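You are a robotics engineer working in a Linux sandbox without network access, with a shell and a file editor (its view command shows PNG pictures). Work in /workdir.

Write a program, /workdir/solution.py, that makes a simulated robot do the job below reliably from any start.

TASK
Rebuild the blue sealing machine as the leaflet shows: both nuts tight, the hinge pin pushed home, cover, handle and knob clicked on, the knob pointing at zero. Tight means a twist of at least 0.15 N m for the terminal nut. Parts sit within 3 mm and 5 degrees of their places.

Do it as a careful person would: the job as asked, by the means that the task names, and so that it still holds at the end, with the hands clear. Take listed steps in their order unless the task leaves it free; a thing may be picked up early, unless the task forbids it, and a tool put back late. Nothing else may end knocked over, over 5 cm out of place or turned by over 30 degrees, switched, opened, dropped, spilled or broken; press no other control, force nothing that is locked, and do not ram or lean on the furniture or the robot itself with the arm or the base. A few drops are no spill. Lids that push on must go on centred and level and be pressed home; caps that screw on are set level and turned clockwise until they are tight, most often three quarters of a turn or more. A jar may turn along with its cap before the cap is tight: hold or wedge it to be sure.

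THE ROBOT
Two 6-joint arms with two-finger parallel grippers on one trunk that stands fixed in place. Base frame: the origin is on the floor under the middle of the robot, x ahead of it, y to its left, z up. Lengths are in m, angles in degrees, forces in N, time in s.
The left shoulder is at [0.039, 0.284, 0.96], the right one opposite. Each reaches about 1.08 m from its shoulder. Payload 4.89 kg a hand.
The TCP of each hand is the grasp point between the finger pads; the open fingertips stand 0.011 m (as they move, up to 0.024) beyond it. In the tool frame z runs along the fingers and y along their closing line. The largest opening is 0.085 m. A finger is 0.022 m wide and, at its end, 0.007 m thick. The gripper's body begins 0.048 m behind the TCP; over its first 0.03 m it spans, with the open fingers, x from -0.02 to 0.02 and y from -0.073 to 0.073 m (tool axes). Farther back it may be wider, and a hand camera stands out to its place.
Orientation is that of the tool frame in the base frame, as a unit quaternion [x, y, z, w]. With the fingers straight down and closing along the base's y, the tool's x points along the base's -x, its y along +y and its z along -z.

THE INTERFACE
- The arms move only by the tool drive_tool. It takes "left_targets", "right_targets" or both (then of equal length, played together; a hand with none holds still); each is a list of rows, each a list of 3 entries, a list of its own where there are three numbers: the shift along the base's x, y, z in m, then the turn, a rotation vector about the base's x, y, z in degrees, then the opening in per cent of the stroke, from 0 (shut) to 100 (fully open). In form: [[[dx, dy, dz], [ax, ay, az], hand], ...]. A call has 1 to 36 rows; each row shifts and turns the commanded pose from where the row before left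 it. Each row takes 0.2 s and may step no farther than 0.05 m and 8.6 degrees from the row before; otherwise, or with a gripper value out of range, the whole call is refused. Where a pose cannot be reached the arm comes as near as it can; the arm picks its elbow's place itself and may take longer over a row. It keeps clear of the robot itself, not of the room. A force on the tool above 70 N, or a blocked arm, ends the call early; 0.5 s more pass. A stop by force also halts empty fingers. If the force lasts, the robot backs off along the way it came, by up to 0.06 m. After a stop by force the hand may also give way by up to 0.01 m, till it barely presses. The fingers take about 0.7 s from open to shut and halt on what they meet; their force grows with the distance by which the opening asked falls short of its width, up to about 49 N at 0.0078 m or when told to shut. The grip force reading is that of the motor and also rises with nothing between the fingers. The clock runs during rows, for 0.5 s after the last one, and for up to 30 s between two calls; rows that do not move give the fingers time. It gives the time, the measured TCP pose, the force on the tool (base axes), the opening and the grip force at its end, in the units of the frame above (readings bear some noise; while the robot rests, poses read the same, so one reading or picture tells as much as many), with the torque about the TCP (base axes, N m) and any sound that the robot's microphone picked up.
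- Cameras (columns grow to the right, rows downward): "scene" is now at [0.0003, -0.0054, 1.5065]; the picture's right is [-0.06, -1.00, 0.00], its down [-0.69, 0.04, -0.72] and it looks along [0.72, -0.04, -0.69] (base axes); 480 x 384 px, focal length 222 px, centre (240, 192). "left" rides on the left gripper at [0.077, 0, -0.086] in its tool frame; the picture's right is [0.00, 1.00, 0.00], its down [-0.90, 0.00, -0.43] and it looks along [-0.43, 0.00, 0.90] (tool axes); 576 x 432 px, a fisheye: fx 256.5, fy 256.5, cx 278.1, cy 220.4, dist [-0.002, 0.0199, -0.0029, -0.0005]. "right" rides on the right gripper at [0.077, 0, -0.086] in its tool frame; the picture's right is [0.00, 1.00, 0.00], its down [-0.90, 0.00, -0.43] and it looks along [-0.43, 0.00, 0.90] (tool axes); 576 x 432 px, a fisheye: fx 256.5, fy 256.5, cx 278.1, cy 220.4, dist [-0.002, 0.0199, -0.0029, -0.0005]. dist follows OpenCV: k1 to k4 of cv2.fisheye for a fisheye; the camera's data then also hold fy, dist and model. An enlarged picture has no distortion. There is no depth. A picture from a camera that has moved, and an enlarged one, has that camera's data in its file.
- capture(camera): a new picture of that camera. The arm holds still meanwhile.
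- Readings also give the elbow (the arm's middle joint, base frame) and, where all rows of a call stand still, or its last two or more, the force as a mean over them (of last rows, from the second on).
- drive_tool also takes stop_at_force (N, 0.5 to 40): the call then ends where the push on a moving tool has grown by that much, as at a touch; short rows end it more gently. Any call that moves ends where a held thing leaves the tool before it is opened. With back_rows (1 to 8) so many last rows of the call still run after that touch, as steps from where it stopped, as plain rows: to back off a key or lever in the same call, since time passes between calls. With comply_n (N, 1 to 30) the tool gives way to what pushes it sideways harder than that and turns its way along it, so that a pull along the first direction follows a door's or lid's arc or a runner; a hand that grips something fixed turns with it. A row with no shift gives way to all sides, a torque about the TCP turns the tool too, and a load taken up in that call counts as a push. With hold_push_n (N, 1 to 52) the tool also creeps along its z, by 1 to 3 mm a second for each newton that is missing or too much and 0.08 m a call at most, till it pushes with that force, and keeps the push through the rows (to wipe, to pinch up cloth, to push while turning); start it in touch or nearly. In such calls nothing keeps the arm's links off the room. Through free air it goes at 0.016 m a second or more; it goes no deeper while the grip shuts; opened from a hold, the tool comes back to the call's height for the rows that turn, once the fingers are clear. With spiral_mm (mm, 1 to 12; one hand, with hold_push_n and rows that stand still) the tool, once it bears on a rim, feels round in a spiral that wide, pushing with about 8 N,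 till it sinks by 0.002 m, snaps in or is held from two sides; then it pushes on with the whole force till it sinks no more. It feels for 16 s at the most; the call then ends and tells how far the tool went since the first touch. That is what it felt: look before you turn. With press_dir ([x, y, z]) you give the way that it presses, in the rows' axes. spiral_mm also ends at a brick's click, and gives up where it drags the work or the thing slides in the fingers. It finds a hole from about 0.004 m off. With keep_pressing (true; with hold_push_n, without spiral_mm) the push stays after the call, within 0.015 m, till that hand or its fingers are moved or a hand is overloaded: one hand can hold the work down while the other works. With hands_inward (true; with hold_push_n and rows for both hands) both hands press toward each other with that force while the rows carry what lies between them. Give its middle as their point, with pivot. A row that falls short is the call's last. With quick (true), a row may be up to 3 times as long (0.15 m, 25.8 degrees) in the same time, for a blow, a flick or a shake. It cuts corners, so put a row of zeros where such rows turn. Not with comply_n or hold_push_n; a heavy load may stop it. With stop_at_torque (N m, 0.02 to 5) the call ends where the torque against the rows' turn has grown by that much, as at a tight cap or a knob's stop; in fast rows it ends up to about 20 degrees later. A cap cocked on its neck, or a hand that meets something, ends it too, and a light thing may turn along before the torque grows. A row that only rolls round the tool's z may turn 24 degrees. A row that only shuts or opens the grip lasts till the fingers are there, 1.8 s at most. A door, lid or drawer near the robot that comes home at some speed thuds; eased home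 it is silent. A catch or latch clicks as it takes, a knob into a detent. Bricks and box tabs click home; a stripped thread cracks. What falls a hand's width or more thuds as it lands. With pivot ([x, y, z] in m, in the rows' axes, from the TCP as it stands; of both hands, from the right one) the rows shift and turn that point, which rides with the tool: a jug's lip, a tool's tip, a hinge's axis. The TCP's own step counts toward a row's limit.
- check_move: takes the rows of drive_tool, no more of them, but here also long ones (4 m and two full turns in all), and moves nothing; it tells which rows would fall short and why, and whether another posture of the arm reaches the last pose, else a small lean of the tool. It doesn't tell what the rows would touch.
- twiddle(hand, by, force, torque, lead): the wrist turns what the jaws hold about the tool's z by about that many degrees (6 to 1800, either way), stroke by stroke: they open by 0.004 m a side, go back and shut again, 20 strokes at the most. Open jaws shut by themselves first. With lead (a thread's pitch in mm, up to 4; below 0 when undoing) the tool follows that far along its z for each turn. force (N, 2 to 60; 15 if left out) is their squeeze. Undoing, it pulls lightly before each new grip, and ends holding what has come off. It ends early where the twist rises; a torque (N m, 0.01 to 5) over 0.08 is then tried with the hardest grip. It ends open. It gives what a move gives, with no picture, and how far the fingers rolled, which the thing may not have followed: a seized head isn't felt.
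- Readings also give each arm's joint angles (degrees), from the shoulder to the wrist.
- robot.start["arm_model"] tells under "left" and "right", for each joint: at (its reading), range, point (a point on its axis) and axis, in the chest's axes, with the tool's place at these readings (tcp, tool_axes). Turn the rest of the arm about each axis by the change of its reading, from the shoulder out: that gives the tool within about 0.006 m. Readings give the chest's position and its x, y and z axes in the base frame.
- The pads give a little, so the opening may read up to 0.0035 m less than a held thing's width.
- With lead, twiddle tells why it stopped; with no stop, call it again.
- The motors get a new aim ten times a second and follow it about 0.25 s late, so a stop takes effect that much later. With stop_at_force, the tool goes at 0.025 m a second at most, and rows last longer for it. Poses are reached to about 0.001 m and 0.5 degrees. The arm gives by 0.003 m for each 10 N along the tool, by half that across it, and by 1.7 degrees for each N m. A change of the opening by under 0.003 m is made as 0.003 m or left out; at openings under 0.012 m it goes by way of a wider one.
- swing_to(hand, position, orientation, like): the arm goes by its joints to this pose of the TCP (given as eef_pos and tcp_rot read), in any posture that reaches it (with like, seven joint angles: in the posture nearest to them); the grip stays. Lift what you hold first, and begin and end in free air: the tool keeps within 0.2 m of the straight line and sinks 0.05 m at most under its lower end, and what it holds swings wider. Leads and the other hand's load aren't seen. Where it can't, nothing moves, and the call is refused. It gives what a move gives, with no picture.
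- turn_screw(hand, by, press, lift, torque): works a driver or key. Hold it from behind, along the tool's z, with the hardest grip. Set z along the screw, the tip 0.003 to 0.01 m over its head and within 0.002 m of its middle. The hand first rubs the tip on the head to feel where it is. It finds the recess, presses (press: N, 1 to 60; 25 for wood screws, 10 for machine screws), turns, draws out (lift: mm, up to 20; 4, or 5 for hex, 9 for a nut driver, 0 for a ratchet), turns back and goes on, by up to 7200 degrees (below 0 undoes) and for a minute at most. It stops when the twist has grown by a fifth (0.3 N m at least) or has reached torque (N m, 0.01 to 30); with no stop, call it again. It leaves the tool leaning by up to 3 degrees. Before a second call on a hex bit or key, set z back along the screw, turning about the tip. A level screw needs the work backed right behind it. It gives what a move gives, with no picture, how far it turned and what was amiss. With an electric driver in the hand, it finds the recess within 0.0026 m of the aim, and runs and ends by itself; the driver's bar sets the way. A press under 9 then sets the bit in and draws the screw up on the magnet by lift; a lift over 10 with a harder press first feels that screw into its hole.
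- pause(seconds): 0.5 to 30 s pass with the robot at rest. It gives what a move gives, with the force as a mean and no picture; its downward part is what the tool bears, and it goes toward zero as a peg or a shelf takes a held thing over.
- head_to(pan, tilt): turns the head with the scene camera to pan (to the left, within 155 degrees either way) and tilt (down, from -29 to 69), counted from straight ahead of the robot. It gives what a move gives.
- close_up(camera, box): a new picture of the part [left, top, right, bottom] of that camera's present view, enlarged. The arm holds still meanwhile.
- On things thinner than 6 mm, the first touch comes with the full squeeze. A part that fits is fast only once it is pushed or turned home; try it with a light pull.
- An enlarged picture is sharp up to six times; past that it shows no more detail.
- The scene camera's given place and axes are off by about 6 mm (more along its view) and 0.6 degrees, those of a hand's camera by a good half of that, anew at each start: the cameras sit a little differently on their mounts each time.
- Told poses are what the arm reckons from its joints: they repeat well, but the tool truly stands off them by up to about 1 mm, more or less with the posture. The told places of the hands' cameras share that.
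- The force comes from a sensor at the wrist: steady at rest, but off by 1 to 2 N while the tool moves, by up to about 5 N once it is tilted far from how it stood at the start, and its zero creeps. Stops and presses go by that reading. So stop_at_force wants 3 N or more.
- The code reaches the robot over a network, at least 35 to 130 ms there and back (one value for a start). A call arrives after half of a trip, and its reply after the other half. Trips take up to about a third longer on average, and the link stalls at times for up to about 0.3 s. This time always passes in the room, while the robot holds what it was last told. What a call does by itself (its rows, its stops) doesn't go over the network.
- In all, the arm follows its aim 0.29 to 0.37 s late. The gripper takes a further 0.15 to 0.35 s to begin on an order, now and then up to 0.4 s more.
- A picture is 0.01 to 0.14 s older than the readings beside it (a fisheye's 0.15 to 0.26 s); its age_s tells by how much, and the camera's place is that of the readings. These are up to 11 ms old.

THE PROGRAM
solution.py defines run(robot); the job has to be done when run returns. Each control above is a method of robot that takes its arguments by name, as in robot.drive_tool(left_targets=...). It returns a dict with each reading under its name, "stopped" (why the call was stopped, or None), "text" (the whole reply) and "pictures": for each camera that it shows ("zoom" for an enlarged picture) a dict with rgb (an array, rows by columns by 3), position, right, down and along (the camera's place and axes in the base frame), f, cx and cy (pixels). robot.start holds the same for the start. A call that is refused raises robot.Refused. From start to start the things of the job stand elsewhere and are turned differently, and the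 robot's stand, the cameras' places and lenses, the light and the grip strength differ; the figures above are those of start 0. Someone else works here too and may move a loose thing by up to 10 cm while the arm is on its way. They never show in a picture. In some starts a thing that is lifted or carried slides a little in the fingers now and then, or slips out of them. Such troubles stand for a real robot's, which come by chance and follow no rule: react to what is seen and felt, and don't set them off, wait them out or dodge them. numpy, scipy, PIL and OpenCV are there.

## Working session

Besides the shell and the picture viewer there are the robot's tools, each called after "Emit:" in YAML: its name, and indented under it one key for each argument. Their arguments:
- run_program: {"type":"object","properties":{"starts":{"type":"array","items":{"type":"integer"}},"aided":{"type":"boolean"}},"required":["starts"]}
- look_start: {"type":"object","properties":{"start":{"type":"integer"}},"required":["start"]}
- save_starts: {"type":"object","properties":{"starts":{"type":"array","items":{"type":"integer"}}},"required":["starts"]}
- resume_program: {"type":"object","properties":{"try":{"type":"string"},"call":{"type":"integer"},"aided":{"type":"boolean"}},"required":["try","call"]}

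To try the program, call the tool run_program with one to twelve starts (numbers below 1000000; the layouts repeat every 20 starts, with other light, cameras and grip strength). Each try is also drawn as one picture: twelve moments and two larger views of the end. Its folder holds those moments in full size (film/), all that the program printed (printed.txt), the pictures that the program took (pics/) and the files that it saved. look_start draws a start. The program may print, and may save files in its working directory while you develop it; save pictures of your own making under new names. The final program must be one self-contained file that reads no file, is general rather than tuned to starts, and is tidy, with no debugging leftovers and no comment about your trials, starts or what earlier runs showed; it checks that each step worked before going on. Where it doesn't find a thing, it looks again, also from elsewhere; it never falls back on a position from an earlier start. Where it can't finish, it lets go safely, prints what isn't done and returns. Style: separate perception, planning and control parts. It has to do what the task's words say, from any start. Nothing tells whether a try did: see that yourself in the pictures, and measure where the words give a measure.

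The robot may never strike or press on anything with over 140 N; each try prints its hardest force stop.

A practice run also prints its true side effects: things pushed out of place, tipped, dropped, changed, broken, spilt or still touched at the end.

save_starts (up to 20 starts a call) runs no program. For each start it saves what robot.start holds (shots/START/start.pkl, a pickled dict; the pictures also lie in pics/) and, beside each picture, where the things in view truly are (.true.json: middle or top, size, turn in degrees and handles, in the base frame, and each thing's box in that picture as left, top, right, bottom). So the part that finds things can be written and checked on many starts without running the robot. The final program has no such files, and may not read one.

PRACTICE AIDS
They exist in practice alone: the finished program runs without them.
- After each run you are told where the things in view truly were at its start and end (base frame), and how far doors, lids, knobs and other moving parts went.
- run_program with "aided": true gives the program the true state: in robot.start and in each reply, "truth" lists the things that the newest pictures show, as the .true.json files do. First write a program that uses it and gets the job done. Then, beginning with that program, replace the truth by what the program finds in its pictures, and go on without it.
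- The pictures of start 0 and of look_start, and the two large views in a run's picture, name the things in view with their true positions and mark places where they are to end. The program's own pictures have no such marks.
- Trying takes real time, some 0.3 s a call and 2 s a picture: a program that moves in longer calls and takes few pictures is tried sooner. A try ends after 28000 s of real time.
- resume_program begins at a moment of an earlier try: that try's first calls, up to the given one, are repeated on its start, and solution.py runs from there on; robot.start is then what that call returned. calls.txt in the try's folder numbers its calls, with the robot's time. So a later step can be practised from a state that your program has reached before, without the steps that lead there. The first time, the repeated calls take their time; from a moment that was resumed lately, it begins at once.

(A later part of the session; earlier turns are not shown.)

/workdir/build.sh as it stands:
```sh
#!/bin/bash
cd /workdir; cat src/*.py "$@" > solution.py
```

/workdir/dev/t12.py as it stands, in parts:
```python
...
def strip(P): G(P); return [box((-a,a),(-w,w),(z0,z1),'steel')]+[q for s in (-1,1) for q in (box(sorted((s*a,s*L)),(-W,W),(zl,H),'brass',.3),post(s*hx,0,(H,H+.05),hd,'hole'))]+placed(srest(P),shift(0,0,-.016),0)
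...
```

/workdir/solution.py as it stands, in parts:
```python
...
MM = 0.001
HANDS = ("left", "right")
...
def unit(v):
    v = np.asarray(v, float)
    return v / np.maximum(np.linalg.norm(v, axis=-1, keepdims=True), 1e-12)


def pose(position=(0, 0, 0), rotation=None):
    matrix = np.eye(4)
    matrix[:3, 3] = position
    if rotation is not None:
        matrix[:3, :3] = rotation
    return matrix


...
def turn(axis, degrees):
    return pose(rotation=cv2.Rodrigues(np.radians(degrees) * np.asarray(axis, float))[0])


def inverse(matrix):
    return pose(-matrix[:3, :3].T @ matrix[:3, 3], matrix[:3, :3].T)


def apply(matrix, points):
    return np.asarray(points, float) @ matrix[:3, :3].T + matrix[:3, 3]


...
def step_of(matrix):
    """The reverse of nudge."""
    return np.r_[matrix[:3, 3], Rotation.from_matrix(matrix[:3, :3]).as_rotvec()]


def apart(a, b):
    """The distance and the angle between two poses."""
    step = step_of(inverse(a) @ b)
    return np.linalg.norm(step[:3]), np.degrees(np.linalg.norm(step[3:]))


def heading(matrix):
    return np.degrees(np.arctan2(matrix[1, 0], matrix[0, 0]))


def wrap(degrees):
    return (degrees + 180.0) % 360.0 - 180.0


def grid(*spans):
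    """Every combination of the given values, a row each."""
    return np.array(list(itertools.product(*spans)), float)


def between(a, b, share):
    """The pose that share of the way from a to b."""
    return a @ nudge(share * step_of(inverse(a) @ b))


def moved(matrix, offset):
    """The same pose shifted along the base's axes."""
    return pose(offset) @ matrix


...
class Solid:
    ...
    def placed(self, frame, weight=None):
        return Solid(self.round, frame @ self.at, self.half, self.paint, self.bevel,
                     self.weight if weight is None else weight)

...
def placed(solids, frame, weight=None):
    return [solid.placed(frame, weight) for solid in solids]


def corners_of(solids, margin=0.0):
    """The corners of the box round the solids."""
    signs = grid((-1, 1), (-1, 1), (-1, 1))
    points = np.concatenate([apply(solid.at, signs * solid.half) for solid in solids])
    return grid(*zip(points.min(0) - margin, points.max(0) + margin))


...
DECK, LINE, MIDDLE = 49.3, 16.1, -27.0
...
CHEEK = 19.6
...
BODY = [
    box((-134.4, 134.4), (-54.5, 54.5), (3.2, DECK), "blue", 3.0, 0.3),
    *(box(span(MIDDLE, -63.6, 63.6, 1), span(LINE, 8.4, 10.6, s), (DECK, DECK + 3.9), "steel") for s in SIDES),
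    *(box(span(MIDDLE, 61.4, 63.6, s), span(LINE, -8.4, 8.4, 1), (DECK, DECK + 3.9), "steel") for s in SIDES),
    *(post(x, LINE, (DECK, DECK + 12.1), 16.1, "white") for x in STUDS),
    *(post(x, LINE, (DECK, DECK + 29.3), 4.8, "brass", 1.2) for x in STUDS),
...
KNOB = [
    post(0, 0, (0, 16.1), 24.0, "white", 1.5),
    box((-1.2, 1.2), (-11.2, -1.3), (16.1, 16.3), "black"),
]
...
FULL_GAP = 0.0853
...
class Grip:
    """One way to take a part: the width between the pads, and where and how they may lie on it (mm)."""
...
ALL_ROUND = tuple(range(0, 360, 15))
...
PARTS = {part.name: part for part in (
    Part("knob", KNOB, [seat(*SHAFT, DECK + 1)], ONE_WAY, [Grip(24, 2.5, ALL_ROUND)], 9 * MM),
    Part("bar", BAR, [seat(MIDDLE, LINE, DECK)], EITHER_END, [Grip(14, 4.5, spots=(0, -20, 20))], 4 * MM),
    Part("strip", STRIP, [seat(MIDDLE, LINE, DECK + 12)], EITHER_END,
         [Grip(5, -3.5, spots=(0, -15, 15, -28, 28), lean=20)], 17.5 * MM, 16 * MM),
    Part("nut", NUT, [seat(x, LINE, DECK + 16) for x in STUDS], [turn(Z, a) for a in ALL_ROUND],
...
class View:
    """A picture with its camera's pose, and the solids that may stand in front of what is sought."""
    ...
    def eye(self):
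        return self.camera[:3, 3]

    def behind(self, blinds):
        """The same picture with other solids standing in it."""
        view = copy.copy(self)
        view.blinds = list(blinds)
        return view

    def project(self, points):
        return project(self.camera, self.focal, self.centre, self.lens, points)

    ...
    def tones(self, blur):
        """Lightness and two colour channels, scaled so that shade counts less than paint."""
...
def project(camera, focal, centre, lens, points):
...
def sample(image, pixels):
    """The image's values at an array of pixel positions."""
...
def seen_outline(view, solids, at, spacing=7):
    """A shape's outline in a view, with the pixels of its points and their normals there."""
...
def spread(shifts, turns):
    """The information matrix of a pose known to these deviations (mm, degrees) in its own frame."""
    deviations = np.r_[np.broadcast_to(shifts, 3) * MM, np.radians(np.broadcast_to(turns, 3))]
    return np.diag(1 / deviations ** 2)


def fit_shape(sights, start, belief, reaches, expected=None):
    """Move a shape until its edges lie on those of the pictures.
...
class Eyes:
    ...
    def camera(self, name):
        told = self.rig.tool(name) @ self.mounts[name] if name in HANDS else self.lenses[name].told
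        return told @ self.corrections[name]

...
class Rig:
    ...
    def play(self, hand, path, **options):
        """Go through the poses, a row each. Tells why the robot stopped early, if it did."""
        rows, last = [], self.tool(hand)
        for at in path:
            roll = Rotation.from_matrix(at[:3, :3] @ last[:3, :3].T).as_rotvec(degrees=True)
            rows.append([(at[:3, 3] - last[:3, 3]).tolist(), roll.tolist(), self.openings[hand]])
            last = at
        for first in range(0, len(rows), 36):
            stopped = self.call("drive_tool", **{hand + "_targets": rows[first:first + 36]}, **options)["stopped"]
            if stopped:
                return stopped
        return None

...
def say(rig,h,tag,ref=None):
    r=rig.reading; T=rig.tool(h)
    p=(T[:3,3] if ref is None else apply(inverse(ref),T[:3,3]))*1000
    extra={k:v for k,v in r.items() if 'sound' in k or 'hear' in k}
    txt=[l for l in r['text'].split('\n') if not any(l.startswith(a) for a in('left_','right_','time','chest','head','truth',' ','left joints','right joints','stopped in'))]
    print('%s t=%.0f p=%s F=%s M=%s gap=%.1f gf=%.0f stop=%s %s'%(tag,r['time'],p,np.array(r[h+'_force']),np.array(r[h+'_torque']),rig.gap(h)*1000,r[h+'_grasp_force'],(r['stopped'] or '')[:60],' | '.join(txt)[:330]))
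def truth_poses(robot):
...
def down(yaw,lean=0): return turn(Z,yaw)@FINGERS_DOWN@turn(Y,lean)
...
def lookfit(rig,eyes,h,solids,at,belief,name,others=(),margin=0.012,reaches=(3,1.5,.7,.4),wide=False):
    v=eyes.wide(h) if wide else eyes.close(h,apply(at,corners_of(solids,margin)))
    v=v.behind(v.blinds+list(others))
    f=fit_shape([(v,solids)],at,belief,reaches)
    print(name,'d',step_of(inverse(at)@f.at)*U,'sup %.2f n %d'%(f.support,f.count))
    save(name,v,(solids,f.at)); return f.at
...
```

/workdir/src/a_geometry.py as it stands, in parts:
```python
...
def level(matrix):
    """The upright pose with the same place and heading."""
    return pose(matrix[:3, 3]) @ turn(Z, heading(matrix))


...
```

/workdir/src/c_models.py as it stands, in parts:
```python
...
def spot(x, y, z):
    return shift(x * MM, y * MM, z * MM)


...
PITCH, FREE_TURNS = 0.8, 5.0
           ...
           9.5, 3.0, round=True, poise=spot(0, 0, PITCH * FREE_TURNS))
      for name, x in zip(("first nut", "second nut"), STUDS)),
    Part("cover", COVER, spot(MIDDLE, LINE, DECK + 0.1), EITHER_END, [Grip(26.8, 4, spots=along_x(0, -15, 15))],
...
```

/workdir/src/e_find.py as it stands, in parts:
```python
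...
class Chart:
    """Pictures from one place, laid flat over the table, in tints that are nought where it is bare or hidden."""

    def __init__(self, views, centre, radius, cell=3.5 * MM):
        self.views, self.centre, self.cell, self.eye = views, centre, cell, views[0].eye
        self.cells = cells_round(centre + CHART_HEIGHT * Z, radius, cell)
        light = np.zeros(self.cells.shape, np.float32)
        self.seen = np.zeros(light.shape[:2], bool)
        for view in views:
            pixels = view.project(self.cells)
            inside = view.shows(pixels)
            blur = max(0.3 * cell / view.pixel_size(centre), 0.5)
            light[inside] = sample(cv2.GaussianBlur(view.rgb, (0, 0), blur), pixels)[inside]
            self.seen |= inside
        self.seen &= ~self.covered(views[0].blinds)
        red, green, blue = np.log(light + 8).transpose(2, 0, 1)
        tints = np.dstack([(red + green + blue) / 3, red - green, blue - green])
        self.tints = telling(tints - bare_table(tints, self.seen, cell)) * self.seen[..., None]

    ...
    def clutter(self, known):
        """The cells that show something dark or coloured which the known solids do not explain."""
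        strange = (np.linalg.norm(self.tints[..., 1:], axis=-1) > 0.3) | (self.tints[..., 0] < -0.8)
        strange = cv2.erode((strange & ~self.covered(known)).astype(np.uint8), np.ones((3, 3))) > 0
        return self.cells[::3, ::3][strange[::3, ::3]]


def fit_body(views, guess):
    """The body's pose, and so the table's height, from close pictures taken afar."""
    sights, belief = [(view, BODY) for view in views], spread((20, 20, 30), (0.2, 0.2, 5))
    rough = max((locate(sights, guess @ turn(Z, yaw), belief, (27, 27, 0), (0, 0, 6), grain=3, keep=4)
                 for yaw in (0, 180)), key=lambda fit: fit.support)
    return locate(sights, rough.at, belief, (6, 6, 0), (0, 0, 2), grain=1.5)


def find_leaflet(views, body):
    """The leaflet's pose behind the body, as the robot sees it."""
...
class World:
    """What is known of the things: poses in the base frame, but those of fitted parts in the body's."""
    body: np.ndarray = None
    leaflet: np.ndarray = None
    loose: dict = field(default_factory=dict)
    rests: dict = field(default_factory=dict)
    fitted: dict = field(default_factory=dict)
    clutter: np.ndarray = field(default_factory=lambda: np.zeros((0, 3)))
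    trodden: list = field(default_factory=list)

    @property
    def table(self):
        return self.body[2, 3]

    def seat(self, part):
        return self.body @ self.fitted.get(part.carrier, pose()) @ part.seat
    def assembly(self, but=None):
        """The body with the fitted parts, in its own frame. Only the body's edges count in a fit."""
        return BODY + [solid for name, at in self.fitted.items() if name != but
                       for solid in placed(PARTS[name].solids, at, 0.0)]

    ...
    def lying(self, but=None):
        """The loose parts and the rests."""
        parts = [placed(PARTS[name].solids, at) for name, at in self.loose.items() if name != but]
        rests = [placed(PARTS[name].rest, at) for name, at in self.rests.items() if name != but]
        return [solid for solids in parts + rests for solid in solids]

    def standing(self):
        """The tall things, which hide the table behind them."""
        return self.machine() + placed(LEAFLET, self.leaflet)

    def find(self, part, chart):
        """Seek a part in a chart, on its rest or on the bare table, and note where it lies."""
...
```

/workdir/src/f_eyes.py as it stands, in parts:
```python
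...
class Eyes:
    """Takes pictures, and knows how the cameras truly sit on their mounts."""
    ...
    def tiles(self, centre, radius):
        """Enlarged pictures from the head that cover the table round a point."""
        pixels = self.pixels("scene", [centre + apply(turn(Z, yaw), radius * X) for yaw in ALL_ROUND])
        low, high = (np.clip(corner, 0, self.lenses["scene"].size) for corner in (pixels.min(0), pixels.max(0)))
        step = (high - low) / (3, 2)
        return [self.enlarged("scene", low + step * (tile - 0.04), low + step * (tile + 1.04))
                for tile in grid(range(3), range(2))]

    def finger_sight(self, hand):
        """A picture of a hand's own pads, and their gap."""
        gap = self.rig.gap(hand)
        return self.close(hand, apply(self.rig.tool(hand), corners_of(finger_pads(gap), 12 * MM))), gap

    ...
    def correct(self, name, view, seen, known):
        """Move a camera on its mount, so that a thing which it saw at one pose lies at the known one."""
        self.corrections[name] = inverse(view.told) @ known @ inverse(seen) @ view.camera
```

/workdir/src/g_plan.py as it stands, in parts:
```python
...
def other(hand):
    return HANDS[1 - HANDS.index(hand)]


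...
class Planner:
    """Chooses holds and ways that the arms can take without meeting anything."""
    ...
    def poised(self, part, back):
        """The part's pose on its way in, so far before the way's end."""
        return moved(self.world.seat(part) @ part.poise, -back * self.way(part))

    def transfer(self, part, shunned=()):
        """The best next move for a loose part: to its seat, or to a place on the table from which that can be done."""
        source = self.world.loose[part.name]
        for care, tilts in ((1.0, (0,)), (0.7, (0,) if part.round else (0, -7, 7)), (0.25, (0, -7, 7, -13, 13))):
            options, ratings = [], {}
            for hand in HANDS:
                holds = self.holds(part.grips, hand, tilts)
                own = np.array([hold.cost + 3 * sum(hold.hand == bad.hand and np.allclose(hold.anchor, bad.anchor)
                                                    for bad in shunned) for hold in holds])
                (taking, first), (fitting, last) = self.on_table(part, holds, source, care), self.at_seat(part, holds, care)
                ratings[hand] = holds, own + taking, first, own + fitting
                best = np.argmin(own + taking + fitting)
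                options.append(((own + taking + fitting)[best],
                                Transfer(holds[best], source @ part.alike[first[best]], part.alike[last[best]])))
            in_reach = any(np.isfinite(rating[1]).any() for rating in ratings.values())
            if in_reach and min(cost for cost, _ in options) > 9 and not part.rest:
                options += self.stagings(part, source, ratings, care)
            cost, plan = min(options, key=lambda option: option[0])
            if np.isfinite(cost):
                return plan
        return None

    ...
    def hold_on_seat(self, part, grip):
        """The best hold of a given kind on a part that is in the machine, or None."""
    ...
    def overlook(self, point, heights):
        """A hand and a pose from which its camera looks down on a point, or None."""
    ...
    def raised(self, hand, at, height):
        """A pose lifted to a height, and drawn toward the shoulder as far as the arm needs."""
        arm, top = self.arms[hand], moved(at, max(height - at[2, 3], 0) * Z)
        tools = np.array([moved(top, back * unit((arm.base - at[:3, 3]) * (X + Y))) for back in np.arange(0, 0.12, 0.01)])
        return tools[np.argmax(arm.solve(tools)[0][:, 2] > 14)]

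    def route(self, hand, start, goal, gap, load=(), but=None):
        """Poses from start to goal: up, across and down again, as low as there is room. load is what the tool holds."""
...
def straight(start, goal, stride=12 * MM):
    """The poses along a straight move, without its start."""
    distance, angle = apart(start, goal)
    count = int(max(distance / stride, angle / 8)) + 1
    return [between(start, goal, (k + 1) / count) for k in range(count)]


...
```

```bash
cd /workdir && cat >> src/f_eyes.py <<'E'
# ======================================================================
# Perception: close measurements with a hand's camera
# ======================================================================

TRUSTED = 0.5


def sights_of(views, solids, others=()):
    return [(view.behind(view.blinds + list(others)), solids) for view in views]


class Gauge:
    """Measures things that are roughly known already, and keeps the world up to date."""

    def __init__(self, eyes, world):
        self.eyes, self.world = eyes, world

    def views(self, hand, points=(), radius=25 * MM):
        """The whole picture of a hand that has come to rest, and an enlarged one round each point."""
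        self.eyes.rig.rest()
        cube = grid(*[(-radius, radius)] * 3)
        return [self.eyes.wide(hand)] + [self.eyes.close(hand, point + cube) for point in points]

    def loose(self, views, part):
        """Measure a loose part. Tells whether it lay about where it was thought to."""
        world, lowered = self.world, spot(0, 0, -part.raised)
        at, others = world.loose[part.name], world.standing() + world.lying(but=part.name)
        rest = placed(part.rest, lowered) if world.on_rest(part) else []
        fit = locate(sights_of(views, part.solids + rest, others), at, spread((8, 8, 2), (0.2, 0.2, 6)),
                     (10, 10, 0), (0, 0, 0 if part.round else 4), grain=1.5)
        if fit.support < TRUSTED:
            return False
        at = fit.at
        if rest:
            world.rests[part.name] = at @ lowered
            at = fit_shape(sights_of(views, part.solids + placed(rest, pose(), 0.0), others), at,
                           spread((2, 2, 0.5), (0.2, 0.2, 1)), (2, 1.2, 0.7)).at
        world.loose[part.name] = self.by_mark(views[-1], at) if part.solids is KNOB else at
        return True

    @staticmethod
    def by_mark(view, knob):
        """The knob's pose, turned to where its mark is seen."""
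        turns = [turn(Z, yaw) for yaw in range(0, 360, 2)]
        marks = np.array([apply(knob @ by, grid([0], (-4, -6, -8, -9.5), [16.3]) * MM) for by in turns])
        shade = sample(view.tones(0.8), view.project(marks))[..., 0].mean(1)
        return knob @ turns[sum(np.roll(shade, k) for k in range(-4, 5)).argmin()]

    def held(self, views, part, hold, guess):
        """The pose of a part between the pads, where it may have slid or swung; None if it is not seen."""
        sights = sights_of(views, placed(part.solids, inverse(hold.anchor)))
        for slide, swing in ((3, 2), (12, 12)):
            belief = spread((0.7 * slide, 0.3, 0.5 * slide), (0.2, swing, 2 if part.round else 0.4))
            fit = locate(sights, guess @ hold.anchor, belief, (slide, 0, slide), (0, swing, 0))
            if fit.support > TRUSTED:
                return fit.at @ inverse(hold.anchor)
        return None

    def machine(self, views, others=(), but=None):
        """Measure the body as this hand sees it. Tells whether it stood about where it was thought to."""
        sights = sights_of(views, self.world.assembly(but), others)
        for reach, twist, grain in ((4, 0, 1.0), (15, 3, 2.0)):
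            belief = spread((reach, reach, 2.5), (0.15, 0.15, 0.3 + twist))
            fit = locate(sights, level(self.world.body), belief, (reach, reach, 2), (0, 0, twist), grain)
            if fit.support > TRUSTED:
                self.world.body = fit.at
                return True
        return False

    def fitted(self, views, part, expected, others=(), play=(2, 2, 5), twist=(1, 3, 1.5)):
        """The pose of a part in the machine, within some play (mm, degrees) of what is expected; or None."""
        sights = sights_of(views, part.solids, self.world.machine(but=part.name) + list(others))
        fit = locate(sights, expected, spread(np.maximum(play, 0.3), np.maximum(twist, 0.1)), play, np.multiply(twist, (0, 1, 1)))
        return fit.at if fit.support > TRUSTED else None


E
python3 - <<'E'
s=open('/workdir/src/e_find.py').read()
s=s.replace('''    def standing(self):''','''    def on_rest(self, part):
        return bool(part.rest) and apart(self.loose[part.name], self.rests[part.name] @ spot(0, 0, part.raised))[0] < 8 * MM

    def standing(self):''')
s=s.replace("    clutter: np.ndarray = field","    clicked: set = field(default_factory=set)\n    clutter: np.ndarray = field")
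s=s.replace('''def fit_body(views, guess):
    """The body's pose, and so the table's height, from close pictures taken afar."""
    sights, belief = [(view, BODY) for view in views], spread((20, 20, 30), (0.2, 0.2, 5))
    rough = max((locate(sights, guess @ turn(Z, yaw), belief, (27, 27, 0), (0, 0, 6), grain=3, keep=4)
                 for yaw in (0, 180)), key=lambda fit: fit.support)''','''def fit_body(views, guess, solids=BODY, yaws=(0, 180)):
    """The body's pose, and so the table's height, from a rough guess."""
    sights, belief = [(view, solids) for view in views], spread((20, 20, 30), (0.2, 0.2, 5))
    rough = max((locate(sights, guess @ turn(Z, yaw), belief, (27, 27, 0), (0, 0, 6), grain=3, keep=4)
                 for yaw in yaws), key=lambda fit: fit.support)''')
open('/workdir/src/e_find.py','w').write(s)
E
cat > src/h_control.py <<'E'
# ======================================================================
# Control: the robot's readings, its plain moves, and moves by feel
# ======================================================================

GIVE = 0.25 * MM


class Setback(Exception):
    """A step did not work out."""


class Rig:
    """The robot with its latest readings."""

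    def __init__(self, robot):
        self.robot = robot
        self.reading = robot.start
        self.openings = dict.fromkeys(HANDS, 100.0)
        self.zeros = dict.fromkeys(HANDS, np.zeros(3))
        self.snapped = False

    def call(self, control, **arguments):
        try:
            reply = getattr(self.robot, control)(**arguments)
        except self.robot.Refused as refusal:
            raise Setback(f"{control} was refused ({refusal})") from refusal
        self.reading = {**self.reading, **reply}
        self.snapped |= "snap" in str(reply.get("heard"))
        return reply

    def tool(self, hand):
        return pose(self.reading[hand + "_eef_pos"], Rotation.from_quat(self.reading[hand + "_tcp_rot"]).as_matrix())

    def gap(self, hand):
        return self.reading[hand + "_finger_gap"]

    def force(self, hand):
        return np.array(self.reading[hand + "_force"]) - self.zeros[hand]

    def torque(self, hand, about=None):
        """The torque on the tool, about its TCP or another point."""
        lever = 0 * Z if about is None else self.tool(hand)[:3, 3] - about
        return np.array(self.reading[hand + "_torque"]) + np.cross(lever, self.force(hand))

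    def rest(self, seconds=0.5):
        self.call("pause", seconds=seconds)

    def tare(self, hand):
        """Take the force that the resting tool feels now as none, and forget what was heard."""
        self.rest()
        self.zeros[hand] = np.array(self.reading[hand + "_mean force"])
        self.snapped = False

    def play(self, hand, path, **options):
        """Go through the poses, a row each. Tells why the robot stopped early, if it did."""
        rows, last = [], self.tool(hand)
        for at in path:
            roll = Rotation.from_matrix(at[:3, :3] @ last[:3, :3].T).as_rotvec(degrees=True)
            rows.append([(at[:3, 3] - last[:3, 3]).tolist(), roll.tolist(), self.openings[hand]])
            last = at
        for first in range(0, len(rows), 36):
            stopped = self.call("drive_tool", **{hand + "_targets": rows[first:first + 36]}, **options)["stopped"]
            if stopped:
                return stopped
        return None

    def follow(self, hand, path, **options):
        """Go through poses in free air."""
        stopped = self.play(hand, path, **options)
        if stopped:
            raise Setback(f"the {hand} arm was stopped ({stopped})")

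    def line(self, hand, goal, **options):
        self.follow(hand, straight(self.tool(hand), goal, 30 * MM), **options)

    def touch(self, hand, goal, force=5):
        """Go slowly toward a pose, and tell whether something was met on the way."""
        return bool(self.play(hand, straight(self.tool(hand), goal, 30 * MM), stop_at_force=force))

    def ask_gap(self, hand, gap):
        """Set the opening that the next moves will carry."""
        self.openings[hand] = float(np.clip(100 * gap / FULL_GAP, 0, 100))

    def set_gap(self, hand, gap):
        self.ask_gap(hand, gap)
        self.play(hand, [self.tool(hand)] * 3)

    def holds(self, hold):
        """Whether the shut fingers have a thing of the right width between them."""
        return self.openings[hold.hand] == 0 and -4 * MM < self.gap(hold.hand) - hold.width < 2.5 * MM

    def align(self, hand, goal, way, probes, within=0.25 * MM):
        """Come to rest at a pose, so that the probes (tool frame) are in line along the way.

        The joints stick, so each try swings out a little and comes back.
        """
        self.line(hand, goal)
        for attempt in range(10):
            here = self.tool(hand)
            miss = apply(here, probes) - apply(goal, probes)
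            if np.linalg.norm(np.cross(miss, way), axis=1).max() < within * (1 + attempt / 8):
                break
            aim = between(here, goal, 0.6)
            aside = turn(way, 137 * attempt)[:3, :3] @ unit(np.cross(way, X + Y + Z))
            out = moved(aim @ turn(Z, 1.5 * (-1) ** attempt), (2.5 * aside - 4 * way) * MM)
            self.follow(hand, [out, moved(aim, -3 * MM * way), aim])

    def press(self, hand, way, force, travel, twist=np.inf):
        """Push along a way in small steps, yielding to the sides.

        It ends at the force, at the travel, at a snap, or where the torque has grown by twist.
        """
        start, idle = self.tool(hand)[:3, 3], self.torque(hand)
        for _ in range(60):
            felt = self.force(hand)
            push, left = -felt @ way, travel - (self.tool(hand)[:3, 3] - start) @ way
            if self.snapped or push > force or left < 0.4 * MM or np.linalg.norm(self.torque(hand) - idle) > twist:
                break
            aside = felt + push * way
            aside *= np.clip(1 - 1.0 / max(np.linalg.norm(aside), 1e-6), 0, 1)
            step = min(np.clip(2 * GIVE * (force - push), MM, 2 * MM), left) * way + np.clip(0.8 * GIVE * aside, -MM, MM)
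            self.follow(hand, [moved(self.tool(hand), step)])

    def ease(self, hand):
        """Give way until the tool bears next to nothing, so that it will not lurch when it lets go."""
        for _ in range(5):
            felt = self.force(hand)
            if np.linalg.norm(felt) < 3:
                break
            self.play(hand, [moved(self.tool(hand), GIVE * felt * np.array([0.5, 0.5, 1.0]))])


class Arms:
    """Moves along planned ways, and takes and leaves things. One hand works while the other is parked."""

    def __init__(self, rig, planner):
        self.rig, self.planner = rig, planner

    def park(self, *hands):
        for hand in hands:
            distance, angle = apart(self.rig.tool(hand), PARKED[hand])
            if distance > 10 * MM or angle > 5:
                self.move(hand, PARKED[hand])

    def travel(self, hand, goal, gap=None, load=(), but=None):
        self.park(other(hand))
        self.move(hand, goal, gap, load, but)

    def move(self, hand, goal, gap=None, load=(), but=None):
        rig = self.rig
        path = self.planner.route(hand, rig.tool(hand), goal, max(rig.gap(hand), gap or 0), load, but)
        if path is None:
            raise Setback(f"the {hand} arm has no free way")
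        if gap is not None:
            rig.ask_gap(hand, gap)
        rig.follow(hand, path)
        if apart(rig.tool(hand), goal)[0] > MM:
            rig.line(hand, goal)
        if apart(rig.tool(hand), goal)[0] > 5 * MM:
            raise Setback(f"the {hand} arm fell short")

    def lift(self, hand, height=LIFT):
        tool = self.rig.tool(hand)
        self.rig.line(hand, self.planner.raised(hand, tool, tool[2, 3] + height))

    def reach_down(self, hand, tool):
        if self.rig.touch(hand, tool):
            raise Setback("the fingers met something on the way down")

    def shut_on(self, hold):
        self.rig.set_gap(hold.hand, 0)
        if not self.rig.holds(hold):
            raise Setback("the fingers did not get hold of it")

    def let_go(self, hold):
        self.rig.ease(hold.hand)
        self.rig.set_gap(hold.hand, min(hold.width + SPARE_GAP / 2, FULL_GAP))
        self.lift(hold.hand)

    def set_down(self, hand, tool):
        """Lower what the hand holds until it stands."""
        self.rig.line(hand, moved(tool, 12 * MM * Z))
        self.rig.tare(hand)
        if not self.rig.touch(hand, moved(tool, 4 * MM * Z), 4):
            self.rig.press(hand, -Z, 2.5, 10 * MM)


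E
cat > src/i_task.py <<'E'
# ======================================================================
# The job: finding things
# ======================================================================

class Scout:
    """Finds the machine, the leaflet and the loose parts."""

    def __init__(self, arms, gauge):
        self.arms, self.gauge = arms, gauge
        self.rig, self.planner, self.eyes, self.world = arms.rig, arms.planner, gauge.eyes, gauge.world

    def survey(self):
        self.arms.park(*HANDS)
        for hand in HANDS:
            self.calibrate(hand)
        self.find_machine()
        self.from_head(sorted(PARTS.values(), key=lambda part: -np.ptp(corners_of(part.solids))))

    def calibrate(self, hand):
        for gaps, yaw in (((FULL_GAP, 55 * MM), 0), ((70 * MM, 40 * MM), 60), ((FULL_GAP, 62 * MM), -60)):
            self.arms.move(hand, PARKED[hand] @ turn(Z, yaw))
            shots = []
            for gap in gaps:
                self.rig.set_gap(hand, gap)
                self.rig.rest()
                shots.append(self.eyes.finger_sight(hand))
            if self.eyes.calibrate(hand, shots):
                return
        raise Setback(f"the {hand} camera does not make out its fingers")

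    def find_machine(self):
        """Find the body with the head, then look at it with a hand, and set the head's camera right by that."""
        world, (pan, tilt) = self.world, self.rig.reading["head pan, tilt"]
        for height, aside in itertools.product(TABLE_HEIGHTS, (0, 25, -25)):
            if aside or self.rig.reading["head pan, tilt"] != [pan, tilt]:
                self.rig.call("head_to", pan=pan + aside, tilt=tilt)
            wide = self.eyes.wide("scene")
            ahead = wide.eye + wide.camera[:3, 2] * (height - wide.eye[2]) / wide.camera[2, 2]
            guess = Chart([wide], ahead, 0.5, 7 * MM).seek(BODY, 360, least=0.6)
            if guess is None:
                continue
            close = self.eyes.close("scene", apply(guess, grid((-0.19, 0.19), (-0.2, 0.2), [0.03])))
            fit = fit_body([close], guess)
            if fit.support > 0.65:
                break
        else:
            raise Setback("the machine's body is not in sight")
        world.body = level(fit.at)
        world.leaflet = find_leaflet([wide, close], world.body)
        seen = world.body
        self.inspect_body()
        self.eyes.correct("scene", close, seen, level(world.body))
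        world.leaflet = level(world.body) @ inverse(seen) @ world.leaflet
        world.trodden += list(apply(world.body, corners_of(BODY[:1])))

    def inspect_body(self):
        world = self.world
        for heights in ((0.15, 0.18), (0.21, 0.25)):
            outlook = self.planner.overlook(apply(world.body, DECK * MM * Z), heights)
            if outlook is not None:
                self.arms.travel(*outlook, FULL_GAP)
                views = self.gauge.views(outlook[0])
                fit = fit_body(views, level(world.body), world.assembly(), yaws=(0,))
                if fit.support > 0.6:
                    world.body = fit.at
                    return
        raise Setback("the hands' cameras do not make out the machine's body")

    def refind_machine(self):
        """Find the body anew after it has been moved."""
        world = self.world
        self.arms.park(*HANDS)
        close = self.eyes.close("scene", apply(world.body, grid((-0.27, 0.27), (-0.2, 0.2), [0.03])))
        solids = world.assembly()
        guess = Chart([close], world.body[:3, 3], 0.3, 5 * MM).seek(solids, 360, least=0.6)
        if guess is not None:
            world.body = level(fit_body([close], guess, solids).at)
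        self.inspect_body()

    def chart(self, views, centre, radius):
        return Chart([view.behind(view.blinds + self.world.standing()) for view in views],
                     np.r_[centre[:2], self.world.table], radius)

    def from_head(self, parts):
        """Seek parts all round the machine with the head's camera. Tells whether all were found."""
        world = self.world
        self.arms.park(*HANDS)
        chart = self.chart(self.eyes.tiles(world.body[:3, 3], 0.55), world.body[:3, 3], 0.6)
        found = [world.find(part, chart) for part in parts]
        world.clutter = chart.clutter(world.lying())
        return all(found)

    def seek(self, part, views=(), near=None):
        """Find a part that is not where it was: in the pictures at hand, from the head, then from place to place."""
        world = self.world
        world.loose.pop(part.name, None)
        if (views and world.find(part, self.chart(views, near, 0.17))) or self.from_head([part]):
            return
        ring = [apply(world.body @ turn(Z, yaw), 0.27 * X) for yaw in range(0, 360, 40)]
        for point in ([] if near is None else [near]) + ring:
            outlook = self.planner.overlook(np.r_[point[:2], world.table], (0.16, 0.2, 0.25))
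            if outlook is not None:
                self.arms.travel(*outlook, FULL_GAP)
                if world.find(part, self.chart(self.gauge.views(outlook[0]), point, 0.22)):
                    return
        raise Setback("it is nowhere in sight")


# ======================================================================
# The job: putting the parts in
# ======================================================================

TABLE_HEIGHTS = (0.73, 0.80, 0.66)
ATTEMPTS = 7
TIGHT = 0.2
OFFSETS = [(0, 0), (0, 0)] + [(radius, angle) for radius in (0.7, 1.4) for angle in (0, 180, 90, 270)]


class Fitter:
    """Puts one part into the machine, and makes it fast."""

    def __init__(self, scout, part):
        self.scout, self.part = scout, part
        self.arms, self.gauge, self.rig = scout.arms, scout.gauge, scout.rig
        self.planner, self.world = scout.planner, scout.world
        self.plan = self.hold = self.held = None
        self.shunned = []

    def install(self):
        for attempts_left in reversed(range(ATTEMPTS)):
            try:
                while self.part.name not in self.world.fitted:
                    self.approach()
                    self.take()
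                    if self.plan.stage is None:
                        self.insert()
                    else:
                        self.put_down(self.plan.stage @ self.plan.alike)
                return self.secure()
            except Setback as setback:
                print(f"{self.part.name}: {setback}")
                self.recover()
                if not attempts_left:
                    raise

    def recover(self):
        """Come clear with empty hands, and put back a part that is still held."""
        if self.hold is None:
            return
        if self.held is not None and self.rig.holds(self.hold):
            self.shunned.append(self.hold)
            self.put_down(self.plan.source)
        else:
            if self.held is not None:
                self.world.loose.pop(self.part.name, None)
            self.rig.set_gap(self.hold.hand, self.hold.open_gap)
            self.arms.lift(self.hold.hand)
        self.hold = self.held = None

    # ---- taking

    def approach(self):
        """Bring a hand over the loose part, until what it sees agrees with where it is about to grip."""
        part, world = self.part, self.world
        if part.name not in world.loose:
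            self.scout.seek(part)
        for _ in range(5):
            plan = self.planner.transfer(part, self.shunned)
            if plan is None:
                del world.loose[part.name]
                raise Setback("no hand can take it where it lies")
            hand = plan.hold.hand
            self.arms.travel(hand, moved(plan.source @ plan.hold.pick, LIFT * Z), plan.hold.open_gap)
            for looks in range(4):
                before, views = world.loose[part.name], self.gauge.views(hand)
                if not self.gauge.loose(views, part):
                    self.scout.seek(part, views, before[:3, 3])
                    break
                distance, angle = apart(before, world.loose[part.name])
                plan.source = world.loose[part.name] @ inverse(before) @ plan.source
                if distance > 10 * MM or angle > 10:
                    break
                if looks and distance < 1.5 * MM and angle < 4:
                    self.plan, self.hold = plan, plan.hold
                    return
                self.rig.line(hand, moved(plan.source @ plan.hold.pick, 0.65 * LIFT * Z))
        raise Setback("it is not made out from close by")

    def take(self):
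        hold, source = self.hold, self.plan.source
        self.arms.reach_down(hold.hand, source @ hold.pick)
        self.arms.shut_on(hold)
        self.held = inverse(hold.tool)
        self.arms.lift(hold.hand)

    def carry(self, at):
        """Take the held part to a pose."""
        self.arms.travel(self.hold.hand, at @ inverse(self.held), None, placed(self.part.solids, self.held), self.part.name)
        if not self.rig.holds(self.hold):
            raise Setback("it has left the fingers")

    def put_down(self, at):
        hand = self.hold.hand
        self.carry(moved(at, LIFT * Z))
        self.measure_held(self.gauge.views(hand))
        self.arms.set_down(hand, at @ inverse(self.held))
        self.world.loose[self.part.name] = level(self.rig.tool(hand) @ self.held)
        self.release()

    def release(self):
        self.held = None
        self.arms.let_go(self.hold)

    # ---- inserting

    def measure_held(self, views):
        tool = self.rig.tool(self.hold.hand)
        at = self.gauge.held(views, self.part, self.hold, tool @ self.held)
        if at is not None:
            self.held = inverse(tool) @ at
        return at is not None

    def held_pose(self):
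        return self.rig.tool(self.hold.hand) @ self.held

    def goal(self, back, aside=(0, 0, 0)):
        """The tool's pose for the held part to be so far before its way's end."""
        return moved(self.planner.poised(self.part, back), aside) @ self.plan.alike @ inverse(self.held)

    def remaining(self):
        """How far the held part still has to go along its way."""
        end, probes = self.planner.poised(self.part, 0) @ self.plan.alike, np.array(self.part.probes) * MM
        return (apply(end, probes) - apply(self.held_pose(), probes)).mean(0) @ self.planner.way(self.part)

    def sight(self):
        """Measure the held part and what takes it in the same pictures."""
        part, world = self.part, self.world
        views = self.gauge.views(self.hold.hand, apply(self.held_pose(), np.array(part.probes) * MM))
        if not self.rig.holds(self.hold):
            raise Setback("it has left the fingers")
        if not self.measure_held(views):
            raise Setback("it is not made out between the fingers")
        load = placed(part.solids, self.held_pose())
        if not self.gauge.machine(views, load):
            raise Setback("the machine is not made out under the hand")
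        if part.carrier:
            carrier = self.gauge.fitted(views, PARTS[part.carrier], world.body @ world.fitted[part.carrier], load,
                                        (1, 2, 1), (0.3, 0.3, 1))
            if carrier is not None:
                world.fitted[part.carrier] = inverse(world.body) @ carrier

    def insert(self):
        part, hand, depth = self.part, self.hold.hand, self.part.depth * MM
        self.carry(self.planner.poised(part, depth + HOVER) @ self.plan.alike)
        for radius, angle in OFFSETS:
            for _ in range(3):
                self.sight()
                distance, twist = apart(self.rig.tool(hand), self.goal(depth + HOVER))
                if distance < 4 * MM and twist < 4:
                    break
                self.rig.line(hand, self.goal(depth + HOVER))
            way = self.planner.way(part)
            aside = turn(way, angle)[:3, :3] @ unit(np.cross(way, self.world.body[:3, 0] + 0.5 * Z * (1 - abs(way[2]))))
            self.rig.align(hand, self.goal(depth + 3 * MM, radius * MM * aside), way,
                           apply(self.held, np.array(part.probes) * MM))
            self.rig.tare(hand)
            if self.push_in(way):
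                return self.leave()
            self.rig.ease(hand)
            self.rig.line(hand, moved(self.rig.tool(hand), -(depth + HOVER - self.remaining()) * way))
        raise Setback("it does not go in")

    def push_in(self, way):
        """Feel the part into its seat. Tells whether it got there."""
        part, hand = self.part, self.hold.hand
        self.rig.press(hand, way, 5, self.remaining() + 3 * MM, 0.15)
        if self.remaining() > (part.depth - 2) * MM and not self.rig.snapped:
            return False
        if part.clicks or self.remaining() > part.slack * MM:
            self.rig.press(hand, way, 26 if part.clicks else 9, self.remaining() + 3 * MM)
        return self.rig.snapped or self.remaining() < part.slack * MM

    def leave(self):
        part, world = self.part, self.world
        if self.rig.snapped:
            world.clicked.add(part.name)
        world.fitted[part.name] = inverse(world.body) @ world.seat(part)
        del world.loose[part.name]
        self.release()

    # ---- making fast

    def secure(self):
        part = self.part
        if part.clicks and part.name not in self.world.clicked:
            self.press_home()
        self.inspect()

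    def stand_over(self, hold):
        """Bring a hand over the fitted part, and measure the machine from there."""
        self.hold = hold
        if hold is None:
            raise Setback("no hand can get at it in the machine")
        self.arms.travel(hold.hand, moved(self.world.seat(self.part) @ hold.tool, LIFT * Z), hold.open_gap)
        return self.look_at_seat()

    def look_at_seat(self):
        seat, part = self.world.seat(self.part), self.part
        views = self.gauge.views(self.hold.hand, [seat[:3, 3]], np.abs(corners_of(part.solids)).max() + 20 * MM)
        if not self.gauge.machine(views):
            self.scout.refind_machine()
            raise Setback("the machine was not made out under the hand")
        return views

    def inspect(self, views=None, expected=None):
        """Check that the part sits in its place, and tell how it is off. If not, it counts as loose again."""
        part, world = self.part, self.world
        views = views or self.look_at_seat()
        expected = world.seat(part) @ (pose() if expected is None else expected)
        at = self.gauge.fitted(views, part, expected)
        error = None if at is None else inverse(expected) @ at
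        if part.name in world.clicked or (at is not None and self.sits(error)):
            return error
        del world.fitted[part.name]
        if at is not None:
            world.loose[part.name] = at
        raise Setback("it does not sit in its place")

    def sits(self, error):
        probes = np.array(self.part.probes) * MM
        return np.linalg.norm(apply(error, probes) - probes, axis=1).max() < 2.8 * MM

    def press_home(self):
        """Press with the shut fingertips until it clicks."""
        part, rig = self.part, self.rig
        top = corners_of(part.solids)[:, 2].max() / MM
        hold = self.planner.hold_on_seat(part, Grip(0, top + 1, ALL_ROUND[::3]))
        self.stand_over(hold)
        rig.set_gap(hold.hand, 0)
        rig.line(hold.hand, moved(self.world.seat(part) @ hold.tool, 10 * MM * Z))
        rig.tare(hold.hand)
        rig.press(hold.hand, -Z, 52, 15 * MM)
        if rig.snapped:
            self.world.clicked.add(part.name)
        rig.ease(hold.hand)
        rig.ask_gap(hold.hand, 0)
        self.arms.lift(hold.hand)
        rig.set_gap(hold.hand, 40 * MM)

    def turn_on_seat(self, hold, angles, offsets, lead=0.0):
        """Turn the gripped part clockwise about its axis. offsets correct the axis' place at both ends of the turn."""
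        seat, count = self.world.seat(self.part), int(abs(angles[1] - angles[0]) / 8) + 1
        return [moved(seat @ turn(Z, -np.interp(share, (0, 1), angles)) @ hold.tool,
                      (1 - share) * offsets[0] + share * (offsets[1] - lead * Z))
                for share in np.arange(count + 1) / count]


class KnobFitter(Fitter):
    def secure(self):
        if self.part.name not in self.world.clicked:
            self.press_home()
        for _ in range(4):
            views = self.look_at_seat()
            error = self.inspect(views)
            seat = self.world.seat(self.part)
            knob = self.gauge.by_mark(views[-1], seat if error is None else seat @ error)
            off = wrap(heading(knob) - heading(seat))
            if abs(off) < 2.5:
                return
            self.turn_by(off)
        raise Setback("it does not point at zero")

    def turn_by(self, angle):
        hold, sweep = self.planner.stroke(self.part) or (None, 0)
        self.stand_over(hold)
        first, angle = 0 if angle > 0 else sweep, np.clip(angle, -sweep, sweep)
        path = self.turn_on_seat(hold, (first, first + angle), np.zeros((2, 3)))
        self.rig.line(hold.hand, moved(path[0], LIFT * Z))
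        self.arms.reach_down(hold.hand, path[0])
        self.rig.tare(hold.hand)
        self.arms.shut_on(hold)
        self.rig.play(hold.hand, path, stop_at_torque=0.25)
        self.arms.let_go(hold)


class NutFitter(Fitter):
    def secure(self):
        part, rig = self.part, self.rig
        hold, sweep = self.planner.stroke(part) or (None, 0)
        self.stand_over(hold)
        hand, offsets = hold.hand, np.zeros((2, 3))
        path = self.turn_on_seat(hold, (0, sweep), offsets)
        rig.line(hand, moved(path[0], 20 * MM * Z))
        self.arms.reach_down(hand, path[0])
        for _ in range(int((FREE_TURNS + 4) * 360 / sweep)):
            twist = self.stroke(sweep, offsets)
            if twist > TIGHT:
                self.arms.lift(hand)
                return self.inspect()
            rig.follow(hand, self.turn_on_seat(hold, (0, sweep), offsets)[::-1])
        raise Setback("it does not get tight")

    def stroke(self, sweep, offsets):
        """Grip, turn and let go. Tells the twist that the nut bore, and corrects the offsets by the side forces."""
        rig, hold, hand = self.rig, self.hold, self.hold.hand
        axis, before = self.world.seat(self.part)[:3, 3], rig.force(hand)
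        self.arms.shut_on(hold)
        pushes = [rig.force(hand) - before]
        path = self.turn_on_seat(hold, (0, sweep), offsets, (PITCH * sweep / 360 + 0.3) * MM)
        stopped = rig.play(hand, path[1:], stop_at_torque=0.35)
        force, twist = rig.force(hand), rig.torque(hand, axis)[2]
        rig.set_gap(hand, hold.width + SPARE_GAP / 2)
        pushes.append(force - rig.force(hand))
        offsets += 0.3 * GIVE * np.array(pushes) * (X + Y)
        return twist - rig.torque(hand, axis)[2]


class ArmFitter(Fitter):
    def push_in(self, way):
        """Slide the raised arm's end between the cheeks, then lay the arm down."""
        part, hand, rig = self.part, self.hold.hand, self.rig
        rig.press(hand, way, 5, self.remaining(), 0.2)
        if self.remaining() > part.slack * MM:
            return False
        seated = self.world.seat(part) @ inverse(self.held)
        if not rig.touch(hand, moved(seated, 2 * MM * Z), 4):
            rig.line(hand, moved(seated, 1.5 * MM * Z))
            rig.press(hand, -Z, 2.5, 4 * MM)
        return True

    def sits(self, error):
        off = np.abs(apply(error, np.array(self.part.probes[0]) * MM) / MM - self.part.probes[0])
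        return off[0] < 1.5 and off[2] < 2.8


class PinFitter(Fitter):
    def push_in(self, way):
        """Push the pin in leg by leg, as long as the body stands firm."""
        hand, rig = self.hold.hand, self.rig
        for _ in range(8):
            before = self.remaining()
            if before < 2 * MM:
                break
            rig.press(hand, way, 24, min(before, 12 * MM))
            self.gauge.machine(self.gauge.views(hand), placed(self.part.solids, self.held_pose()))
            if before - self.remaining() < min(before, 12 * MM) / 2:
                break
        self.proud = max(self.remaining(), 0)
        return self.proud < 22 * MM

    def secure(self):
        """Pinch the pin's head against the far cheek. The gap that remains tells whether it is home."""
        rig, home = self.rig, 57.5 * MM
        far = (2 * CHEEK - 13.7) * MM
        gap = home + self.proud + 6 * MM
        hold = self.planner.hold_on_seat(self.part, Grip((gap - SPARE_GAP) / MM + 4, 3.8, (0, 180), ((0, (far - gap / 2 + 3 * MM) / MM),)))
        self.stand_over(hold)
        hand = hold.hand
        tool = self.world.seat(self.part) @ hold.tool
        way = self.planner.way(self.part)
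        self.arms.reach_down(hand, tool)
        rig.tare(hand)
        for asked in np.arange(gap, home - 10 * MM, -3.2 * MM):
            rig.set_gap(hand, asked)
            rig.ease(hand)
        reached = rig.gap(hand)
        rig.set_gap(hand, reached + 10 * MM)
        self.arms.lift(hand)
        if reached > home + 0.5 * MM:
            raise Setback("it is not home")


FITTERS = {"knob": KnobFitter, "first nut": NutFitter, "second nut": NutFitter, "arm": ArmFitter, "pin": PinFitter}


def run(robot):
    rig, world = Rig(robot), World()
    arms = Arms(rig, Planner(robot.start, world))
    scout, to_do = Scout(arms, Gauge(Eyes(rig), world)), list(PARTS)
    try:
        scout.survey()
        while to_do:
            FITTERS.get(to_do[0], Fitter)(scout, PARTS[to_do[0]]).install()
            to_do.pop(0)
    except Setback as setback:
        print(f"Gave up, because {setback}. Not done: {', '.join(to_do)}.")
    try:
        arms.park(*HANDS)
    except Setback as setback:
        print(f"The hands are not parked, because {setback}.")
E
cat > dev/log.py <<'E'


# ---- development logging
import inspect as _i, pickle as _p, time as _t, os as _os, json as _j
np.set_printoptions(suppress=True,precision=1,linewidth=220)
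_U=np.r_[[1000]*3,[57.3]*3]; _S=dict(n=0,calls=0,rig=None,truth=[],fitter=None,t0=_t.time(),quiet=0)
_f=open('log.txt','w')
def _log(*a): print('%4d %4.0f'%(_S['calls'],_S['rig'].reading['time']),*a,file=_f,flush=True)
_v=lambda v,p=1:' '.join('%.*f'%(p,x) for x in v)
_call=Rig.call
def _c(self,control,**k):
    _S['rig']=self; r=_call(self,control,**k); _S['calls']+=1
    if r.get('truth'): _S['truth']=r['truth']
    if r.get('stopped') or r.get('heard'): _log('   !',control,'stopped:',r.get('stopped'),'heard:',r.get('heard'))
    return r
Rig.call=_c
_locate=locate
def locate(sights,guess,belief,*a,**k):
    fit=_locate(sights,guess,belief,*a,**k); who=_i.stack()[1].function
    if who in('<genexpr>','seek'): return fit
    _S['n']+=1; name='f%03d_%s'%(_S['n'],who)
    _log('  ',name,'d',_v(step_of(inverse(guess)@fit.at)*_U),'sup %.2f n %d'%(fit.support,fit.count))
    ims=[]
    for view,solids in sights:
        im=view.rgb.copy()
        try: e,px,n=seen_outline(view,solids,fit.at,6)
        except Exception: continue
        for p,w in zip(px,e.weights):
            if np.abs(p).max()<5000: cv2.circle(im,tuple(np.round(p*16).astype(int)),12,(255,0,0) if w>=.5 else (255,255,0),-1,cv2.LINE_AA,4)
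        ims.append(np.pad(im,((0,max(576-im.shape[0],0)),(0,0),(0,0)))[:576])
    cv2.imwrite(name+'.jpg',np.hstack(ims)[...,::-1])
    sl=[(dict(v.__dict__,rgb=cv2.imencode('.png',v.rgb)[1],_tones={},blinds=[s.__dict__ for s in v.blinds]),[s.__dict__ for s in so]) for v,so in sights]
    _p.dump((sl,guess,belief,a,k,fit.__dict__),open(name+'.pkl','wb'))
    return fit
def _wrap(cls,name,before=None,after=None):
    f=getattr(cls,name)
    def g(self,*a,**k):
        if before: before(self,*a,**k)
        r=f(self,*a,**k)
        if after: after(self,r,*a,**k)
        return r
    setattr(cls,name,g)
_play=Rig.play
def _pl(self,hand,path,**k):
    r=_play(self,hand,path,**k); who=_i.stack()[2].function; F=_S['fitter']
    if 'press' in (who,) or _i.stack()[1].function=='ease':
        e=''
        if F and F.held is not None and F.plan.stage is None:
            e=_v(step_of(inverse(F.planner.poised(F.part,0))@F.held_pose()@inverse(F.plan.alike))*_U)
        _log('     ',e,'F',_v(self.force(hand),0),'M',_v(self.torque(hand),2),'gap %.1f'%(self.gap(hand)*1000))
    return r
Rig.play=_pl
def _state(F):
    _S['fitter']=F; _log('=====',F.part.name,'real %.0f cpu %.0f'%(_t.time()-_S['t0'],_t.process_time()))
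    e=F.scout.eyes
    _p.dump(dict(calls=_S['calls'],world=F.world.__dict__,cor=e.corrections,mounts=e.mounts,lenses={k:dict(v.__dict__,_tones={}) for k,v in e.lenses.items()},op=F.rig.openings,start={k:v for k,v in _S['start'].items() if k!='pictures'}),open('state_%s.pkl'%F.part.name.replace(' ','_'),'wb'))
_wrap(Fitter,'install',_state)
def _plan(P,r,part,*a):
    if r: H=r.hold; _log(' plan',H.hand,'lean %.0f yaw %.0f at'%(np.degrees(np.arcsin(H.tool[:3,2]@H.anchor[:3,0])),heading(H.anchor)),_v(H.anchor[:3,3]*1000,0),'cost %.1f'%H.cost,'src',_v(r.source[:3,3],3),'%.0f'%heading(r.source),'STAGE' if r.stage is not None else '')
_wrap(Planner,'transfer',None,_plan)
_wrap(World,'find',None,lambda W,r,part,c:_log(' find',part.name,(_v(W.loose[part.name][:3,3],3)+' %.0f'%heading(W.loose[part.name])) if r else 'NONE'))
_wrap(Arms,'shut_on',None,lambda A,r,H:_i.stack()[2].function=='stroke' or _log('  shut gap %.1f force %.0f'%(A.rig.gap(H.hand)*1000,A.rig.reading[H.hand+'_grasp_force'])))
_wrap(Rig,'align',None,lambda R,r,h,g,way,pr,**k:_log('  aligned',_v((apply(R.tool(h),pr)-apply(g,pr)).ravel()*1000,2)))
_wrap(NutFitter,'stroke',None,lambda F,r,sw,off:_log('   stroke %d twist %.2f off'%(sw,r),_v(off[:,:2].ravel()*1000)))
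_wrap(Setback,'__init__',lambda s,*a:_log('SETBACK',*a))
_wrap(Rig,'set_gap',None,lambda R,r,h,g:_i.stack()[2].function=='secure' and _log('   gap asked %.1f is %.1f grip %.0f F'%(g*1000,R.gap(h)*1000,R.reading[h+'_grasp_force']),_v(R.force(h),0)))
_run=run
def run(robot):
    _S['start']=robot.start
    if not _os.path.exists('/workdir/resume.txt'): _run(robot)
    else:
        st=_p.load(open(open('/workdir/resume.txt').read().strip(),'rb')); _S['calls']=st['calls']; _S['start']=st['start']
        rig=Rig(robot); rig.openings=st['op']; rig.rest(); world=World(**st['world']); eyes=Eyes.__new__(Eyes)
        eyes.rig,eyes.corrections,eyes.mounts,eyes.lenses=rig,st['cor'],st['mounts'],{}
        for k,d in st['lenses'].items(): eyes.lenses[k]=View.__new__(View); eyes.lenses[k].__dict__.update(d)
        arms=Arms(rig,Planner(st['start'],world)); scout=Scout(arms,Gauge(eyes,world))
        try:
            for n in PARTS:
                if n not in world.fitted: FITTERS.get(n,Fitter)(scout,PARTS[n]).install()
        except Setback as s: print('gave up',s)
        arms.park(*HANDS)
    _log('END real %.0f cpu %.0f'%(_t.time()-_S['t0'],_t.process_time()))
E
./build.sh dev/log.py && python3 -c "
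import ast;ast.parse(open('/workdir/solution.py').read())"
```

```text
(no output)
```

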